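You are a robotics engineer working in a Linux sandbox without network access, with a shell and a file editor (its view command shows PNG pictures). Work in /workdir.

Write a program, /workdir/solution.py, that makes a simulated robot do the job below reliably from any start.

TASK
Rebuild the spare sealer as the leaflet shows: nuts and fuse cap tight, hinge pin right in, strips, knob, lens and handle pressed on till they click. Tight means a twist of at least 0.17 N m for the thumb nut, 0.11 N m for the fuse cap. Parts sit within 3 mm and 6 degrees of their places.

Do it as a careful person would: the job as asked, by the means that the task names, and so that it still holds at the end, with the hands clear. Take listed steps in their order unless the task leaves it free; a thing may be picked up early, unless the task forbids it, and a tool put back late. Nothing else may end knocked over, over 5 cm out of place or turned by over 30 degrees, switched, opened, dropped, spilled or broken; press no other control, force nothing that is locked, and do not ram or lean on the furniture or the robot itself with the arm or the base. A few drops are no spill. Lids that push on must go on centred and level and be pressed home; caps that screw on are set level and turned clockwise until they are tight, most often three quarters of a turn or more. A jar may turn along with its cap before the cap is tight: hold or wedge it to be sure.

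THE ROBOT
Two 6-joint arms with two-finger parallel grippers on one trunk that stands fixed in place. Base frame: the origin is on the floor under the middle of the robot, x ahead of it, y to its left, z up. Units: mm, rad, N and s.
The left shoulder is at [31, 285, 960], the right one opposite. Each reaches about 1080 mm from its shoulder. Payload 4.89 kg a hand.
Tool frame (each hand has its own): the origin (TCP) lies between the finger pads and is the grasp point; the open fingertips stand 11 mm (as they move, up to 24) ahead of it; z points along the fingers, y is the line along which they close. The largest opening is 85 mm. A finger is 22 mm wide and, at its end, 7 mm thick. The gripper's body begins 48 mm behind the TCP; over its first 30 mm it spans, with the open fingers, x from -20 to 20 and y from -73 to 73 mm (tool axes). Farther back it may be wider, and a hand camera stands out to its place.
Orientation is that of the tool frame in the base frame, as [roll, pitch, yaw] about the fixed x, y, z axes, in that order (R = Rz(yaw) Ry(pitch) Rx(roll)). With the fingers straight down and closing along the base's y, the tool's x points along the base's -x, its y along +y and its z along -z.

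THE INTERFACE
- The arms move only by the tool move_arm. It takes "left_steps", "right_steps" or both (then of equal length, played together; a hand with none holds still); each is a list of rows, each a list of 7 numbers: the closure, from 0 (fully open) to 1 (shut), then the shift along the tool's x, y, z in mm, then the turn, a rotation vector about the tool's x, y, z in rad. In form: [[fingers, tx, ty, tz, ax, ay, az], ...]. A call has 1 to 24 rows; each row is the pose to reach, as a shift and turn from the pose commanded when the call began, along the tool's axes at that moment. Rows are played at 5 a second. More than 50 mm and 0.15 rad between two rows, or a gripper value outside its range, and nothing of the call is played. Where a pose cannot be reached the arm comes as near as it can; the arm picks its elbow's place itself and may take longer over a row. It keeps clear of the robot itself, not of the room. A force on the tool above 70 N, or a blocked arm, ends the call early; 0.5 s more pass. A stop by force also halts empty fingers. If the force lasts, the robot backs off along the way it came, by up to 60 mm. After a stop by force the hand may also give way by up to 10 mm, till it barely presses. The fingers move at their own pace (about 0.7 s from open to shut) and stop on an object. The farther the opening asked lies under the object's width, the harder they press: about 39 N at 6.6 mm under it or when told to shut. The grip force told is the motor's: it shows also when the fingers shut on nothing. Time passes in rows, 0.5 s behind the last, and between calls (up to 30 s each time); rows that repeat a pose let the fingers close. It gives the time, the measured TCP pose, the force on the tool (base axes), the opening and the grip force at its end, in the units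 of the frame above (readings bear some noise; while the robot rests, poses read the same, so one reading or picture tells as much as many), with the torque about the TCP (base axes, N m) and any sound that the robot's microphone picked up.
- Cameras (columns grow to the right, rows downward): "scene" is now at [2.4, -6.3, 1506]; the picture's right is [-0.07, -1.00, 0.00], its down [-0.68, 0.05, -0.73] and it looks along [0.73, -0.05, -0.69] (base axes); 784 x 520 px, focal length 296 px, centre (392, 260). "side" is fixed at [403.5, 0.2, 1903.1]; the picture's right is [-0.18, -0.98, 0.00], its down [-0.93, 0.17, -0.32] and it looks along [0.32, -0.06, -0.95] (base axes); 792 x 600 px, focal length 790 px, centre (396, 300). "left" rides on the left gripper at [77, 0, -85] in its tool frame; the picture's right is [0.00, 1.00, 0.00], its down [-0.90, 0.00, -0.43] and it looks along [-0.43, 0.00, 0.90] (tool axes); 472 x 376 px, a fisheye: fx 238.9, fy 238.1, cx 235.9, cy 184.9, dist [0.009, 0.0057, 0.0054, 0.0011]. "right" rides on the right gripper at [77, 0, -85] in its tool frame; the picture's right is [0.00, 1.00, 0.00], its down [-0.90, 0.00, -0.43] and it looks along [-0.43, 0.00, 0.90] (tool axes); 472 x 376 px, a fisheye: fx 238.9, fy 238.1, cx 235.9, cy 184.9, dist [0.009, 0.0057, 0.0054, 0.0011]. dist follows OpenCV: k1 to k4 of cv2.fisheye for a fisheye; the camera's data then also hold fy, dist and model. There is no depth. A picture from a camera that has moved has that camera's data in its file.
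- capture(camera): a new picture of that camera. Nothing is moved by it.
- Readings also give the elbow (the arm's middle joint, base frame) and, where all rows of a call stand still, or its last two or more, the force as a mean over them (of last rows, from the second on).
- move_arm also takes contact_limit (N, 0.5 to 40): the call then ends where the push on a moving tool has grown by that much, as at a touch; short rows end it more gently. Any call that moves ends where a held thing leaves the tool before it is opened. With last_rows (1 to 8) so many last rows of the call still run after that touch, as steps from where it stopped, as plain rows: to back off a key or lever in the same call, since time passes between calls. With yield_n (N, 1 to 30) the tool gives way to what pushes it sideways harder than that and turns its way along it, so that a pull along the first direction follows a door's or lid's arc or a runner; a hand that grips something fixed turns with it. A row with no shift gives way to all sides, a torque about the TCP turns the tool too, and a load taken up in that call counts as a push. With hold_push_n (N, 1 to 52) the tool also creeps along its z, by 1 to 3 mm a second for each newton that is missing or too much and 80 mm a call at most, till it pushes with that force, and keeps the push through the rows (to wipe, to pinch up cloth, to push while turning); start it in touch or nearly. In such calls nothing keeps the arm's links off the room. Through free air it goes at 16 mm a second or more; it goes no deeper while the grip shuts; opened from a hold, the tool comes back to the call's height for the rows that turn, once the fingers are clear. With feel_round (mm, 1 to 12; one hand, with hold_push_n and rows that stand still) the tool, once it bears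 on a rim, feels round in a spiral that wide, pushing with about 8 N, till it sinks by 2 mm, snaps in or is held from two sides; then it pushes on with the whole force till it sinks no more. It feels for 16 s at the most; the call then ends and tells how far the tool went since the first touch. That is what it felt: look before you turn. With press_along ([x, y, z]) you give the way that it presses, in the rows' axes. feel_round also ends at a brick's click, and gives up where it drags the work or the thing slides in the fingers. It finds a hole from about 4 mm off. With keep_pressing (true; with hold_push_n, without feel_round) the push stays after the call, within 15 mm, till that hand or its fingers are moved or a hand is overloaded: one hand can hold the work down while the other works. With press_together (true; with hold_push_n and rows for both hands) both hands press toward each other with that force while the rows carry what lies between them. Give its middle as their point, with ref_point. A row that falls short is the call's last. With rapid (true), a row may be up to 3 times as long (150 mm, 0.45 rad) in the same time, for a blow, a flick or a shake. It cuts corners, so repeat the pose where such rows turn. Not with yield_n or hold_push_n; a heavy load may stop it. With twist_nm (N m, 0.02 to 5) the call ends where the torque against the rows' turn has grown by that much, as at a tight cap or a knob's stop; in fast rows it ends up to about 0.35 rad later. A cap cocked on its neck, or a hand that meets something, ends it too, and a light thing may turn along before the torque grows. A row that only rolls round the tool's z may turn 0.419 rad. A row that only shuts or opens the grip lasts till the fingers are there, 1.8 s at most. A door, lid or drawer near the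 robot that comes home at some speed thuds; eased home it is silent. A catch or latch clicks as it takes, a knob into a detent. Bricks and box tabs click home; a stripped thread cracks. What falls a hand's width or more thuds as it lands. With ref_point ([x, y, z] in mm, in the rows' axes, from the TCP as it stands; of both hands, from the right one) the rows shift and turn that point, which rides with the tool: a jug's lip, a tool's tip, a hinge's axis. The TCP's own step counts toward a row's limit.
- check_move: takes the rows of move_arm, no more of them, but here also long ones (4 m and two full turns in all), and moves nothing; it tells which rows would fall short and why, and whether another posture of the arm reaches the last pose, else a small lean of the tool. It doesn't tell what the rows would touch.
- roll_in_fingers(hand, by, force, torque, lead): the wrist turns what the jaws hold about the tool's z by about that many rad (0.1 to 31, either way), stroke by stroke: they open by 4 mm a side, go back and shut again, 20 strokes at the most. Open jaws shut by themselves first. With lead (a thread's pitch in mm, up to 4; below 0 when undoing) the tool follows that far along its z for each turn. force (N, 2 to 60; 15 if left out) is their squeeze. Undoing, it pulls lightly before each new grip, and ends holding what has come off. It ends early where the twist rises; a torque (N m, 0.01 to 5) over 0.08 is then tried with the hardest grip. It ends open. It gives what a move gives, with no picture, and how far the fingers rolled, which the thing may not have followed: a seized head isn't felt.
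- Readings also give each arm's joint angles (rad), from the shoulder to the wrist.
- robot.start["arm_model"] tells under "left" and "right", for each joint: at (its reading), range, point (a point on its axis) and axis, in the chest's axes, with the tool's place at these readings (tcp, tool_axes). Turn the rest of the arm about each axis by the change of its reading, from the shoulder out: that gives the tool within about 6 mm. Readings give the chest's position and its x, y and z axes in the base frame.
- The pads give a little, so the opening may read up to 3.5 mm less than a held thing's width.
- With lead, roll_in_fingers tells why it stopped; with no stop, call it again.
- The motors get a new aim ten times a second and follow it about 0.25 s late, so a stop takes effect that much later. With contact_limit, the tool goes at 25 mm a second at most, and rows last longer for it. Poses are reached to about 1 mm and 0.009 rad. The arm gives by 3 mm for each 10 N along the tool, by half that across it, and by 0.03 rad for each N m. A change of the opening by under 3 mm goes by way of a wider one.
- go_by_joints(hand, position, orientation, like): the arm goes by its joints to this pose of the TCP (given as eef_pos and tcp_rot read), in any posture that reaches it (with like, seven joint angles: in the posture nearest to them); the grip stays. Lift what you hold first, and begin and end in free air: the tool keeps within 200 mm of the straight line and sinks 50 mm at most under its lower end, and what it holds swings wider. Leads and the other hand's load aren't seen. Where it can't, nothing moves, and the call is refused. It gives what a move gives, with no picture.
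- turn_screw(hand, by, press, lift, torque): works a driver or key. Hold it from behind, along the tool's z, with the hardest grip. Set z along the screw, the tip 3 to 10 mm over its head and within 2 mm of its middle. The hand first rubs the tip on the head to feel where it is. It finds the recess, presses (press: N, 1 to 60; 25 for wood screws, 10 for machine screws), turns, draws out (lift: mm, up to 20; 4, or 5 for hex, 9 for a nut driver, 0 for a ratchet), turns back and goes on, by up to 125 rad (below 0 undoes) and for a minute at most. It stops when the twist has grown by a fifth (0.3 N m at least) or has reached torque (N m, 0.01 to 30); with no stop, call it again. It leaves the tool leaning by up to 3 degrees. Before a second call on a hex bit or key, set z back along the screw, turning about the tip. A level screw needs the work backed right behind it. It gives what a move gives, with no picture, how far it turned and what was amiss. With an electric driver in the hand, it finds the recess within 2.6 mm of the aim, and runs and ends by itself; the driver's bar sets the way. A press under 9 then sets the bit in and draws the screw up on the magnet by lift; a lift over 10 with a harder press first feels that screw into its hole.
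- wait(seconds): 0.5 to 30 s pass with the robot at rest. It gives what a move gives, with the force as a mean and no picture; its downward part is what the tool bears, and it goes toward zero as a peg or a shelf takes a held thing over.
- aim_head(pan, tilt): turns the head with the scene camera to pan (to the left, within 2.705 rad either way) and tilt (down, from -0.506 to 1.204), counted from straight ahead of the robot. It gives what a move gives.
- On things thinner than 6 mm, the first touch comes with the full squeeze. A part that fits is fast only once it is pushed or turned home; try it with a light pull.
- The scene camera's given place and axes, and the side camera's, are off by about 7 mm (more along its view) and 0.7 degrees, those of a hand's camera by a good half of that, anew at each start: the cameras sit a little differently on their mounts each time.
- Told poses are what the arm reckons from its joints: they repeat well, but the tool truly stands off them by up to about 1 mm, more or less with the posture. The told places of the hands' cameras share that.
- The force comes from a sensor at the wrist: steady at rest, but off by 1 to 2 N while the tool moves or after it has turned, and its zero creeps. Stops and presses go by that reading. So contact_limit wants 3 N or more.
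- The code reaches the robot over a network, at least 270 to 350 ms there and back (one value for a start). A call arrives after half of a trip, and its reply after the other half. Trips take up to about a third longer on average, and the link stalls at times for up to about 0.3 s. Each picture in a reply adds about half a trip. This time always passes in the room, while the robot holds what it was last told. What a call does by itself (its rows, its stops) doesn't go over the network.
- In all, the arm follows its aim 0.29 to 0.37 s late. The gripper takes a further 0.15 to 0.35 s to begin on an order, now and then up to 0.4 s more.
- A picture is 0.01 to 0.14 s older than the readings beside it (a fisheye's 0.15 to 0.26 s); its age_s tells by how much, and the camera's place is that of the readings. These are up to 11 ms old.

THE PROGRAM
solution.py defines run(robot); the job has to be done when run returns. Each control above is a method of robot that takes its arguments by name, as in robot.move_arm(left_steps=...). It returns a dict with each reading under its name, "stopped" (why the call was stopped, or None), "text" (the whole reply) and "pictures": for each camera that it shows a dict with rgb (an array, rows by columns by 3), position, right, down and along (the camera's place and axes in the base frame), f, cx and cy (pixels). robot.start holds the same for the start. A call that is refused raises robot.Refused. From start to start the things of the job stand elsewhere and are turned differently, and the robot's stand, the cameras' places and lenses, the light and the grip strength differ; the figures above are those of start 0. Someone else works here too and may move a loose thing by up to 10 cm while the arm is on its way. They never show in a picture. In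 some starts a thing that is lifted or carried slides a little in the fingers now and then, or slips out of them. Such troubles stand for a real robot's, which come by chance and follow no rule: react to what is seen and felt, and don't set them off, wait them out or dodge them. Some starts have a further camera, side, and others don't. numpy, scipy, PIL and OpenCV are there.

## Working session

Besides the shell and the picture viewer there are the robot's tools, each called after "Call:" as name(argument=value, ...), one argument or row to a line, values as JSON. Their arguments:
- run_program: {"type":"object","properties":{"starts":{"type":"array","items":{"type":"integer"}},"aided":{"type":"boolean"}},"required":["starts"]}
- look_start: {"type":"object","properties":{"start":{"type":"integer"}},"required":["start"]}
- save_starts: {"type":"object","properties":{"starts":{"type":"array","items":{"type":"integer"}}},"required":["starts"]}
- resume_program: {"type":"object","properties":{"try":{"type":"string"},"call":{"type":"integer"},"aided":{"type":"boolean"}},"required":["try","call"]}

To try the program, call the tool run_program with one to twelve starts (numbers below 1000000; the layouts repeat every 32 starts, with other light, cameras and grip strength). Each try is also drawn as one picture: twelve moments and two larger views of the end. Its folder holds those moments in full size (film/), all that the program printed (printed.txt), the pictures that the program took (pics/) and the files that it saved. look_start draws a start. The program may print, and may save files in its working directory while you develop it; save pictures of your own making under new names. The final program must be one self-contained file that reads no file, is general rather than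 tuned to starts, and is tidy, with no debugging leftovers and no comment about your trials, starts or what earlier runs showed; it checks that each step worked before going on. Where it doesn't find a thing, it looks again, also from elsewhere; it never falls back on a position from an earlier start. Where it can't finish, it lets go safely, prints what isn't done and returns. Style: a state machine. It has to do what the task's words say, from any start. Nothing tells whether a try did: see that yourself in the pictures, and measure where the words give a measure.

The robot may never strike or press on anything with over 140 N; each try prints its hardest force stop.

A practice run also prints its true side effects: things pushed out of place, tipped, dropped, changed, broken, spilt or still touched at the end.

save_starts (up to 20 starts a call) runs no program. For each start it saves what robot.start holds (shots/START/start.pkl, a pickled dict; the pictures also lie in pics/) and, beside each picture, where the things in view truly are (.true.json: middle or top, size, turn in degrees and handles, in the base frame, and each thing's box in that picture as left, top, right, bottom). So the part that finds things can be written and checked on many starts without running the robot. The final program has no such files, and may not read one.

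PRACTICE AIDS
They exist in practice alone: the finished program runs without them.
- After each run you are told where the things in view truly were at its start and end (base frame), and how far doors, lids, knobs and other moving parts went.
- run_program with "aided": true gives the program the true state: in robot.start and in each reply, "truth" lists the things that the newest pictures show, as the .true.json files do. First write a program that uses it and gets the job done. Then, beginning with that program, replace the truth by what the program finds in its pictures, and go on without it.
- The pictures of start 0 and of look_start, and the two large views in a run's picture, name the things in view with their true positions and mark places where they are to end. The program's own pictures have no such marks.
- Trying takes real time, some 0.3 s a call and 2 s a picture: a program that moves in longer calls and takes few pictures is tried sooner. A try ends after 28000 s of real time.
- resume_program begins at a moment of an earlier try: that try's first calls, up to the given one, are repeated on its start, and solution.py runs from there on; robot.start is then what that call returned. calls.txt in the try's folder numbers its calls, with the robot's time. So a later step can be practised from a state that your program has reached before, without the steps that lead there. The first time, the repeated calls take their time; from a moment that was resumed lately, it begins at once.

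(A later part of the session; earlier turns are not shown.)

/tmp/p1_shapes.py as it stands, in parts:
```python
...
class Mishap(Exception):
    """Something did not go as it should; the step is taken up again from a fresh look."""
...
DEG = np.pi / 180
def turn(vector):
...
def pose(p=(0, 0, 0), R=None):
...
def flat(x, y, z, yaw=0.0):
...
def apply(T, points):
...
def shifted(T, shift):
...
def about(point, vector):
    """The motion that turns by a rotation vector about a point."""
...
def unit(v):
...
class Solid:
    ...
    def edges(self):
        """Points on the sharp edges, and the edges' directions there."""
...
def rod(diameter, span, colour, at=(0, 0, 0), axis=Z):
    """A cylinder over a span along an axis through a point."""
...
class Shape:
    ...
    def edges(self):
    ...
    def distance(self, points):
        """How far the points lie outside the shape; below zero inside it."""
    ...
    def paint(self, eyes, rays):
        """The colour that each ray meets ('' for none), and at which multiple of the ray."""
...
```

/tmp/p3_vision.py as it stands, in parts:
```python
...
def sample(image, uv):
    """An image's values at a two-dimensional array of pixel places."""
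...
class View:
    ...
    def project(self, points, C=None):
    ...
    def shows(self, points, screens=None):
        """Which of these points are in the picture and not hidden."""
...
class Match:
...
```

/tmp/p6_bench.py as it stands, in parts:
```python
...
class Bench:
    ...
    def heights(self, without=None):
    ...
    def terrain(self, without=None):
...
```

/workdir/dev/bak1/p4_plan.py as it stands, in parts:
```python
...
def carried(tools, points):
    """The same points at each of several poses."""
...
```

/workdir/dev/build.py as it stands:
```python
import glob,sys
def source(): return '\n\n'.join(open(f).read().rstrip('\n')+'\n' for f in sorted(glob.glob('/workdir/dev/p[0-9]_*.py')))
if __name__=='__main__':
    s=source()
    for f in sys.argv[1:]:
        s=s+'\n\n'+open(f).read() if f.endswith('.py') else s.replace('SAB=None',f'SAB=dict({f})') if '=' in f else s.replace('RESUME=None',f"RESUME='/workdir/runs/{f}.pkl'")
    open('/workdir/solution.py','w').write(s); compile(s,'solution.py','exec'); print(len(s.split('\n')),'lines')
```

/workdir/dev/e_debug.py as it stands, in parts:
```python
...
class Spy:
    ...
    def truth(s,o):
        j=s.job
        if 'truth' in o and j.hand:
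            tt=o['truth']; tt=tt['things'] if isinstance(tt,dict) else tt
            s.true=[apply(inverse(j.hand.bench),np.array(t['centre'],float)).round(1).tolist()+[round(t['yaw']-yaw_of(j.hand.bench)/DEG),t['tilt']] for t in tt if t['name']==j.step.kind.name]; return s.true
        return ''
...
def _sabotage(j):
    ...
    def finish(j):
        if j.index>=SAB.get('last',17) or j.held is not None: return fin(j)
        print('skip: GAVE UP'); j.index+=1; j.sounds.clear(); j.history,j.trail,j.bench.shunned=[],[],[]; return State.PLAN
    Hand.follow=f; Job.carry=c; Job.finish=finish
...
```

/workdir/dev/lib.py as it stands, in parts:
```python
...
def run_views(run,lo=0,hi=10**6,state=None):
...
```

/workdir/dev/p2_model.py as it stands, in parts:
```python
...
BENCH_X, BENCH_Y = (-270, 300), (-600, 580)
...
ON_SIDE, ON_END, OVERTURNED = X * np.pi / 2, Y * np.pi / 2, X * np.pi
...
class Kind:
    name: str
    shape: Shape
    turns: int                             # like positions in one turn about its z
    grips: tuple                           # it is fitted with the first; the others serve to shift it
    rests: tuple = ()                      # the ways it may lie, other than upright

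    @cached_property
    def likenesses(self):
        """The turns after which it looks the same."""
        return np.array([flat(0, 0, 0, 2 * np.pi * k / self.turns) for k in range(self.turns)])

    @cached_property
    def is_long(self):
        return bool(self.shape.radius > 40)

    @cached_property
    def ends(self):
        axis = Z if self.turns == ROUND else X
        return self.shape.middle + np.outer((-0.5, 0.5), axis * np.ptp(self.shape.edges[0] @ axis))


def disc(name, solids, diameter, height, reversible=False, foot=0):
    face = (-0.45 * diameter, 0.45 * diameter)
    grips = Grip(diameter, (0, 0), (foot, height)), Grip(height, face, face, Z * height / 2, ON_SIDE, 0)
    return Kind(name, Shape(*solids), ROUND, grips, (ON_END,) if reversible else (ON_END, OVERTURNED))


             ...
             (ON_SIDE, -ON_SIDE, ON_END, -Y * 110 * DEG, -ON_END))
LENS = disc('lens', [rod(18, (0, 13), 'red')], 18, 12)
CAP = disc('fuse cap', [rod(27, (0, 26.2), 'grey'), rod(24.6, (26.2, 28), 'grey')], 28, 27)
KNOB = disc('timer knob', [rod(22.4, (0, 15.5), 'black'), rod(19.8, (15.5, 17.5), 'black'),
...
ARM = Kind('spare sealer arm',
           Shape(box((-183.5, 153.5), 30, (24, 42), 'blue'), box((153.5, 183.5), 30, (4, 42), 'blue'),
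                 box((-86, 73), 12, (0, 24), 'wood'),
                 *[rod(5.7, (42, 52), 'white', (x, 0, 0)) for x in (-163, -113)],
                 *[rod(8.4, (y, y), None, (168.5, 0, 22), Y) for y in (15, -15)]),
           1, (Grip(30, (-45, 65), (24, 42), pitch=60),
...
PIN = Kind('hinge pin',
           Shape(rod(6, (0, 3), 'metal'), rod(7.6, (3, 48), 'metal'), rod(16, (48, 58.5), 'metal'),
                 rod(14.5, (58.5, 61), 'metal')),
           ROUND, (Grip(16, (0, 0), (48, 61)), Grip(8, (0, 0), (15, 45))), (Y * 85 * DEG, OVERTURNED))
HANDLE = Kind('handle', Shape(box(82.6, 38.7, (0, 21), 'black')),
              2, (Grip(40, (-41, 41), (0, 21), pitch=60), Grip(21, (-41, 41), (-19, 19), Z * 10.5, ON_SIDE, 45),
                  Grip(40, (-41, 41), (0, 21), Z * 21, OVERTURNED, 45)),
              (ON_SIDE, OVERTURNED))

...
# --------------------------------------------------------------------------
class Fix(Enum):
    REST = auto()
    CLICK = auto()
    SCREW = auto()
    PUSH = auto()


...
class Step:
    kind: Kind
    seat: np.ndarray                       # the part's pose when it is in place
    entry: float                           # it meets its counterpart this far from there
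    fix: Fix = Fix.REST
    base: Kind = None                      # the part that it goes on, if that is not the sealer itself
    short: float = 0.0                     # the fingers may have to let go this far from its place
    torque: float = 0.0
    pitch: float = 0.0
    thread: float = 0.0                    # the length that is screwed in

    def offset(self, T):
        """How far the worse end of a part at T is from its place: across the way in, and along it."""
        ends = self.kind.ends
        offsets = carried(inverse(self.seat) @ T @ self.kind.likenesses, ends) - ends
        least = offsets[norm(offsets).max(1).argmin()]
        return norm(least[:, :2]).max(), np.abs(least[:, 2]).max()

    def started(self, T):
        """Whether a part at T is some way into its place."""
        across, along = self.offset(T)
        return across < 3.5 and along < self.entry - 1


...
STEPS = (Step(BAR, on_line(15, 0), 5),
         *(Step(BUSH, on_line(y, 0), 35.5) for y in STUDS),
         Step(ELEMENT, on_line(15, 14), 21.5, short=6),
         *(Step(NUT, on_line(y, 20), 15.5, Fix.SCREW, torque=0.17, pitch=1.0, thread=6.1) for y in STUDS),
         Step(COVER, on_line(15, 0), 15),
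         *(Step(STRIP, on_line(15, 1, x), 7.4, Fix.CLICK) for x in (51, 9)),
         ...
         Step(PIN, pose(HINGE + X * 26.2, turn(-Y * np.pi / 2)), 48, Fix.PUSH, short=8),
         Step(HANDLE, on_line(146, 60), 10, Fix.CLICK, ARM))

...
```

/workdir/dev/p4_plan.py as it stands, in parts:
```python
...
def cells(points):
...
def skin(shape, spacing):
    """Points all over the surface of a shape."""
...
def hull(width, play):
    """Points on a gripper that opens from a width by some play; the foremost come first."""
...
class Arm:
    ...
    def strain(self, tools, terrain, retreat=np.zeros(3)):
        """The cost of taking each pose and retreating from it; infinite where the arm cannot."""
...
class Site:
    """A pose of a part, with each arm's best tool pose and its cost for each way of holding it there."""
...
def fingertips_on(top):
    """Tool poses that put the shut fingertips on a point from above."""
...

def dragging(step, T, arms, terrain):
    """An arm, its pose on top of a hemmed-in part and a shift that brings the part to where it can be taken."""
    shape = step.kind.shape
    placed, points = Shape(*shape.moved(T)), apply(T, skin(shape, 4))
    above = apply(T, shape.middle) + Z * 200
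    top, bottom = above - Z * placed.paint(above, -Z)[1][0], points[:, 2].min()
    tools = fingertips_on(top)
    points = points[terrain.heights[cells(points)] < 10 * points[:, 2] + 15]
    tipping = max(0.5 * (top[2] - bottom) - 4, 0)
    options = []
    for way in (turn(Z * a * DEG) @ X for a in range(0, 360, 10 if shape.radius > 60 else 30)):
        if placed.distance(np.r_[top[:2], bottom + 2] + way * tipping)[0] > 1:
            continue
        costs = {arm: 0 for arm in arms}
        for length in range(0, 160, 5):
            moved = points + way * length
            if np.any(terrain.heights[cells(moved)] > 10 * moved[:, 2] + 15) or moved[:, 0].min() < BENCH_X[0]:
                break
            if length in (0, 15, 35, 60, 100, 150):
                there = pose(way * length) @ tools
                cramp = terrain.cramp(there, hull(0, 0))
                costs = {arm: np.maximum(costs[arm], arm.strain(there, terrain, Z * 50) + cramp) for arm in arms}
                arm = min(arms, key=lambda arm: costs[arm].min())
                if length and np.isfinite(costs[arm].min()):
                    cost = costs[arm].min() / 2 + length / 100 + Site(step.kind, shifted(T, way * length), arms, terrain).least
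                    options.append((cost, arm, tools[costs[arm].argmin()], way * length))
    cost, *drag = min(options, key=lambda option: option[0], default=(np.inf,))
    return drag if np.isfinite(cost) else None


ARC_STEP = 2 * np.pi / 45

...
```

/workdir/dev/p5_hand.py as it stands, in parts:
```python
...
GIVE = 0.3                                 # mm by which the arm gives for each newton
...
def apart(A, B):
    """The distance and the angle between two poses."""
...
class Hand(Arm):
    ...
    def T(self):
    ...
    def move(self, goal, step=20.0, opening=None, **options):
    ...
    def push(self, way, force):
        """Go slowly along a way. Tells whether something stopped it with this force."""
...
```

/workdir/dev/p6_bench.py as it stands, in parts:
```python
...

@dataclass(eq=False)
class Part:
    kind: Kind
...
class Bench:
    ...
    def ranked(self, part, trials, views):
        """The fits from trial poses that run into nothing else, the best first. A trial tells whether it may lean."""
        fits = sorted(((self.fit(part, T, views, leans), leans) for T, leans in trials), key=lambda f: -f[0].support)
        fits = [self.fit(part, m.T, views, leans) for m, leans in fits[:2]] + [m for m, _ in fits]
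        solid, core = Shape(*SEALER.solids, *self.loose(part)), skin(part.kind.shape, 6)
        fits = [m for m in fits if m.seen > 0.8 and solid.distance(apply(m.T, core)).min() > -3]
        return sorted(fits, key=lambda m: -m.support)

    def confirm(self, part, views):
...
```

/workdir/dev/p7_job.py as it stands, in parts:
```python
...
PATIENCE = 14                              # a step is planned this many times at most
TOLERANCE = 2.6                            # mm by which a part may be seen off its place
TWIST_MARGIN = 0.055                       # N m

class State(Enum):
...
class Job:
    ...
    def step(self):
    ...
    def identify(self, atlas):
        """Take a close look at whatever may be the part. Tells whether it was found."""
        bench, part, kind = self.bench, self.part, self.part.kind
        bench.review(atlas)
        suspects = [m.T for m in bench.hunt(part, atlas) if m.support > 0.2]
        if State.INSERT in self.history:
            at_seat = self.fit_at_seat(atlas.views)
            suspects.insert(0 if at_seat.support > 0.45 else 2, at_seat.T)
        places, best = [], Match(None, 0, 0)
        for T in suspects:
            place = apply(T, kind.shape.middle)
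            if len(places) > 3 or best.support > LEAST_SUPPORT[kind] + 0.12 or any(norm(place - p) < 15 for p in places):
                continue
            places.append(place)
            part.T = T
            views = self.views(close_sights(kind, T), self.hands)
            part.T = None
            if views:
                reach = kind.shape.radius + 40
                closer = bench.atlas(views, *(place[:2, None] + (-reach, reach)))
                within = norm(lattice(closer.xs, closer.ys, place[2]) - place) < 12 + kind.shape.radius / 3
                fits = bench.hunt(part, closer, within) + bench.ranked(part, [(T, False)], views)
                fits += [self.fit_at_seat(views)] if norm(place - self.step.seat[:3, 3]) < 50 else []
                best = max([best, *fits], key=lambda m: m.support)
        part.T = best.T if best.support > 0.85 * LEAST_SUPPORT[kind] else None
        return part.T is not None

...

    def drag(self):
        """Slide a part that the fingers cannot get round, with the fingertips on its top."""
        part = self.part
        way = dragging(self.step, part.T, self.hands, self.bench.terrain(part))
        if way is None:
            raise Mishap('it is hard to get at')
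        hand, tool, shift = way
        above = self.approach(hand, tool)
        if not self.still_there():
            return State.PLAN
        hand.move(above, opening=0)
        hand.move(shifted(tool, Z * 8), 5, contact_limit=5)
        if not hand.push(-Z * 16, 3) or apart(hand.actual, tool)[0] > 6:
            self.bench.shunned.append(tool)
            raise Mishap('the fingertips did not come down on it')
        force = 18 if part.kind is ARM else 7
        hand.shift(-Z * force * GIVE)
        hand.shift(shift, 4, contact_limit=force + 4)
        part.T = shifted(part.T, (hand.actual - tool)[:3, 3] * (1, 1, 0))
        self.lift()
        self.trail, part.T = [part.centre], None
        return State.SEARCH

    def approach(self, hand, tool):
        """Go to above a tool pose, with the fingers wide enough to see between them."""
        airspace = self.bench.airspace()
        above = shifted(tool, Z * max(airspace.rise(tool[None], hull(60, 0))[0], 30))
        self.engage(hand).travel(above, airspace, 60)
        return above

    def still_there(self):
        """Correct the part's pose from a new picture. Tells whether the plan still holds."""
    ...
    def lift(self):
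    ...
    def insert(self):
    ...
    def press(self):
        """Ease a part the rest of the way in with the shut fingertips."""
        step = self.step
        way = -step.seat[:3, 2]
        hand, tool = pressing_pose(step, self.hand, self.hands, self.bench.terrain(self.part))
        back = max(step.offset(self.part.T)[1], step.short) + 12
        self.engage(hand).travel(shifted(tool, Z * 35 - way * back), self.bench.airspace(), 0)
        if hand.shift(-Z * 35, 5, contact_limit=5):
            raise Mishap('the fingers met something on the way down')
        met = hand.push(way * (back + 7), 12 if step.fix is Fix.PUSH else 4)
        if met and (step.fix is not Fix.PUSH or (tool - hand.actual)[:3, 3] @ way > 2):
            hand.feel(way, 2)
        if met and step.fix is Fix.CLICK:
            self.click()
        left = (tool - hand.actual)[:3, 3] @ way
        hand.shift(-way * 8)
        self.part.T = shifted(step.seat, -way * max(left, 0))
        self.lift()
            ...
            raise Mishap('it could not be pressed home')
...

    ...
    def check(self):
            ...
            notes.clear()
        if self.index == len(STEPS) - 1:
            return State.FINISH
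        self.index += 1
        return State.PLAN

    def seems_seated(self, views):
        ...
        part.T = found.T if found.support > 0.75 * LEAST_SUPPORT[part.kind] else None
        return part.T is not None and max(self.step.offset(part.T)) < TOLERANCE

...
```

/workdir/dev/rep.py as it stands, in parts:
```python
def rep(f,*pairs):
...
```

```bash
cd /workdir/dev; python3 - <<'E'
from rep import rep
rep('p2_model.py',
"    rests: tuple = ()                      # the ways it may lie, other than upright\n",
"    rests: tuple = ()                      # the ways it may lie, other than upright\n    bores: tuple = ()                      # x and diameter of the blind holes in its underside\n",
"def disc(name, solids, diameter, height, reversible=False, foot=0):","def disc(name, solids, diameter, height, reversible=False, foot=0, bores=()):",
"else (ON_END, OVERTURNED))\n","else (ON_END, OVERTURNED), bores)\n",
"LENS = disc('lens', [rod(18, (0, 13), 'red')], 18, 12)","LENS = disc('lamp lens', [rod(18, (0, 13), 'red')], 18, 12, bores=((0, 10),))",
"rod(24.6, (26.2, 28), 'grey')], 28, 27)","rod(24.6, (26.2, 28), 'grey')], 28, 27, bores=((0, 20),))",
"              (ON_SIDE, OVERTURNED))","              (ON_SIDE, OVERTURNED), ((25, 8), (-25, 8)))",
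"    thread: float = 0.0                    # the length that is screwed in\n","    thread: float = 0.0                    # the length that is screwed in\n    loosens: Kind = None                   # a part that may work loose meanwhile and is seen to once more\n",
"10, Fix.CLICK, ARM))","10, Fix.CLICK, ARM, loosens=PIN))",
'''        return across < 3.5 and along < self.entry - 1
''','''        return across < 3.5 + self.kind.shape.radius / 100 and along < self.entry - 1

    def reached(self, T):
        """Whether a part seen at T is in its place."""
        across, along = self.offset(T)
        return across < TOLERANCE + self.kind.shape.radius / 100 and along < TOLERANCE
''',
"class Fix(Enum):","TOLERANCE = 2.6                            # mm by which a part may be found off its place\n\n\nclass Fix(Enum):")
rep('p4_plan.py',
("def dragging(step","ARC_STEP = "),
'''def ways_to_slide(kind, T):
    """Poses of the shut fingertips on a part, with a way in which they can slide it without tipping it."""
    placed = Shape(*kind.shape.moved(T))
    if kind is ARM:                        # it clings to the table, so it is pushed from one end
        ends = apply(T, [(x, 0, 33) for x in (198, -198)]) - 6 * Z
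        for end, other in (ends, ends[::-1]):
            tools = fingertips_on(end)
            way = unit((other - end) * (1, 1, 0))
            yield tools[((carried(tools, hull(0, 0)[:80]) - end) @ way).max(1) < 11], way
        return
    above = apply(T, kind.shape.middle) + Z * 200
    top, bottom = above - Z * placed.paint(above, -Z)[1][0], placed.edges[0][:, 2].min()
    tools, tipping = fingertips_on(top), max(0.5 * (top[2] - bottom) - 4, 0)
    for way in (turn(Z * a * DEG) @ X for a in range(0, 360, 10 if kind.shape.radius > 60 else 30)):
        if placed.distance(np.r_[top[:2], bottom + 2] + way * tipping)[0] < 1:
            yield tools, way


def dragging(kind, T, arms, terrain):
    """An arm, its pose at a hemmed-in part and a shift that brings the part to where it can be taken."""
    points = apply(T, skin(kind.shape, 4))
    points = points[terrain.heights[cells(points)] < 10 * points[:, 2] + 15]
    options = []
    for tools, way in ways_to_slide(kind, T):
        costs = {arm: 0 for arm in arms}
        for length in range(0, 230 if kind is ARM else 160, 5):
            moved = points + way * length
            if np.any(terrain.heights[cells(moved)] > 10 * moved[:, 2] + 15) or moved[:, 0].min() < BENCH_X[0]:
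                break
            if length in (0, 15, 35, 60, 100, 150, 185, 220):
                there = pose(way * length) @ tools
                cramp = terrain.cramp(there, hull(0, 0))
                costs = {arm: np.maximum(costs[arm], arm.strain(there, terrain, Z * 50) + cramp) for arm in arms}
                arm = min(arms, key=lambda arm: costs[arm].min())
                if length and np.isfinite(costs[arm].min()):
                    cost = Site(kind, shifted(T, way * length), arms, terrain).least + costs[arm].min() / 2
                    options.append((cost + length / 100, arm, tools[costs[arm].argmin()], way * length))
    cost, *drag = min(options, key=lambda option: option[0], default=(np.inf,))
    return drag if np.isfinite(cost) else None


''')
rep('p6_bench.py',
"@dataclass(eq=False)\nclass Part:",'''def right_side_up(kind, T, views):
    """Of a pose and the same turned over, the one whose underside the views bear out: its bores show dark."""
    circle = np.array([turn(Z * a * DEG) @ X for a in range(0, 360, 30)])

    def evidence(T):
        total = 0.1 * T[2, 2]
        for view, (x, diameter) in product(views, kind.bores):
            centre = apply(T, X * x)
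            if unit(centre - view.C[:3, 3]) @ T[:3, 2] > 0.3 and view.shows(centre[None])[0]:
                inner, outer = (sample(view.rgb, view.project(apply(T, X * x + circle * radius))[None]).mean()
                                for radius in (diameter / 5, diameter / 2 + 2))
                total += np.clip(0.8 - inner / max(outer, 1), -0.2, 0.3)
        return total

    return max((T, T @ about(kind.shape.middle, OVERTURNED)), key=evidence) if kind.bores else T


@dataclass(eq=False)
class Part:''',
"""        fits = [m for m in fits if m.seen > 0.8 and solid.distance(apply(m.T, core)).min() > -3]
""","""        fits = [m for m in fits if m.seen > 0.8 and solid.distance(apply(m.T, core)).min() > -3
                and solid.distance(apply(m.T, part.kind.shape.centre[0]))[0] > -1.5]
""")
rep('p7_job.py',
"TOLERANCE = 2.6                            # mm by which a part may be seen off its place\n","",
"""                best = max([best, *fits], key=lambda m: m.support)
""","""                fits = [Match(right_side_up(kind, m.T, views), m.support, m.seen) for m in fits]
                best = max([best, *fits], key=lambda m: m.support + 0.02 * m.T[2, 2])
""",
"Match(None, 0, 0)","Match(np.eye(4), 0, 0)",
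("    def drag(self):","    def approach"),
'''    def drag(self):
        """Slide a part that the fingers cannot get round, with the shut fingertips."""
        part = self.part
        way = dragging(part.kind, part.T, self.hands, self.bench.terrain(part))
        if way is None:
            raise Mishap('it is hard to get at')
        hand, tool, shift = way
        above = self.approach(hand, tool)
        if not self.still_there():
            return State.PLAN
        hand.move(above, opening=0)
        hand.move(shifted(tool, Z * 8), 5, contact_limit=5)
        if part.kind is ARM:
            placed = not hand.push((tool - hand.T)[:3, 3], 4)
        else:
            placed = hand.push(-Z * 16, 3) and apart(hand.actual, tool)[0] < 6
            hand.shift(-Z * 7 * GIVE)
        if not placed:
            self.bench.shunned.append(tool)
            raise Mishap('the fingertips did not come down where they should')
        hand.shift(shift, 4, contact_limit=12)
        part.T = shifted(part.T, (hand.actual - tool)[:3, 3] * (1, 1, 0))
        hand.shift(Z * 3 - unit(shift) * 2)
        self.lift()
        self.trail, part.T = [part.centre], None
        return State.SEARCH

''',
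"back = max(step.offset(self.part.T)[1], step.short) + 12","back = max(step.offset(self.part.T)[1], 2 * step.short) + 12",
"return part.T is not None and max(self.step.offset(part.T)) < TOLERANCE","return part.T is not None and self.step.reached(part.T)",
"""        if self.index == len(STEPS) - 1:
            return State.FINISH
        self.index += 1
        return State.PLAN
""","""        for other in self.bench.parts:
            other.fitted &= other.kind is not step.loosens
        todo = [k for k, other in enumerate(self.bench.parts) if not other.fitted]
        if not todo:
            return State.FINISH
        self.index = todo[0]
        return State.PLAN
""")
rep('e_debug.py',"if t['name']==j.step.kind.name]","if t['name'].split()[-1]==j.step.kind.name.split()[-1] or (j.step.kind is HANDLE and 'handle' in t['name'])]",
"print('skip: GAVE UP'); j.index+=1;","print('skip: GAVE UP'); j.part.fitted=True; j.index+=1;")
E
sed -i 's/d=dragging(st,T/d=dragging(st.kind,T/' /tmp/t15.py; cd /workdir; cat /tmp/t10.py | head -20; (python3 /tmp/t15.py $(seq 0 15) > /tmp/o1.txt & python3 /tmp/t15.py $(seq 16 31) > /tmp/o2.txt; wait); cat /tmp/o1.txt /tmp/o2.txt | sed 's/  */ /g'
```

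```text
import sys; sys.path.insert(0,'/workdir/dev')
from lib import *
co=pickle.load(open('/workdir/dev/coarse.pkl','rb'))
def world(s):
    if os.path.exists(f'/tmp/b{s}.pkl') and s!=9:
        Ts,L,cl,B=pickle.load(open(f'/tmp/b{s}.pkl','rb')); b=Bench(L); b.clutter=cl
        for p,T in zip(b.parts,Ts): p.T=T
        return b,B
    S,L=co[s]; tt=true_things(s)
    B={9:flat(745,-476.5,740,-45*DEG),13:flat(723.7,497.8,740,45*DEG)}.get(s,flat(863.3,round((S[1,3]+10)/50)*50-10,740))
    b=Bench(L if abs(L[2,3])<100 else inverse(B)@L); b.clutter=pickle.load(open('/tmp/b12.pkl','rb'))[2]
    for p in b.parts:
        t=next((t for t in tt if t['name']==p.kind.name),None)
        if t is None: continue
        tt.remove(t); c=apply(inverse(B),np.array(t['centre'],float)); yaw=[v for k,v in t.items() if 'turn' in k or 'yaw' in k][0]*DEG-yaw_of(B)
        T=flat(0,0,0,yaw+(np.pi/2 if p.kind in(TIMER,PIN) else 0))
        if p.kind is PIN: T=T@flat(0,0,0,np.pi)@pose(R=turn(Y*86*DEG))
        p.T=shifted(T,c-apply(T,p.kind.shape.middle))
    return b,B
if __name__=='__main__':
0 -110 17
1 -160 7
2 -110 7
3 -60 7
4 -60 15
5 -210 9
6 -10 bar:l7 pin:r6w8>r1 17
7 188 8
8 -160 9
9 -476 strip:r7 8
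10 -210 8
11 498 11
12 -9 9
13 497 7
14 -60 7
15 -110 8
16 -110 16
17 -10 7
18 -110 12
19 -60 10
20 -60 9
21 -11 bar:NONE|dragr[ 17 -98]r8 15
22 189 9
23 -10 7
24 -10 8
25 -159 8
26 -9 bar:r14p7>r2|dragl[ 26 148]l8 arm:NONE|dragr[ -8 220]l10 21
27 -10 7
28 -160 7
29 -110 8
30 -10 8
31 -10 bush:NONE|dragr[ 18 -30]r4 11
```

```bash
cd /workdir; cat > /tmp/r1.py <<'E'
import sys; sys.path.insert(0,'/workdir/dev')
from lib import *
for lo,hi,c,yaw in((594,605,(-183.6,378,0),7),(636,645,(-109.6,223.2,0),141)):
    vs=run_views('015_start14',lo,hi); T=flat(*c,yaw*DEG)
    for v in vs: print(right_side_up(HANDLE,T,[v])[2,2].round(),right_side_up(HANDLE,T@about(HANDLE.shape.middle,OVERTURNED),[v])[2,2].round(),end=' | ')
    print()
for r in glob.glob('/workdir/runs/015*'):
    for v in run_views(r.split('/')[-1],380,1100,'pick'):
        i=v.d['index']
        if STEPS[i].kind.bores: print(int(right_side_up(STEPS[i].kind,v.d['parts'][i][0],[v]*3)[2,2].round()),end='')
    print(end=' ')
E
python3 /tmp/r1.py; python3 dev/build.py dev/e_debug.py "drop=(0,3,6,7,8,15,16,17),noscrew=1,patience=6,until=2300"
```

```text
1.0 1.0 | 1.0 1.0 | 1.0 1.0 | 1.0 1.0 | 1.0 1.0 | 1.0 1.0 | 
-1.0 -1.0 | -1.0 -1.0 | -1.0 -1.0 | -1.0 -1.0 | -1.0 -1.0 | 
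11 111 111 111 111 1111-1-1-1-1 111 111 111 111 111 111 2355 lines
```

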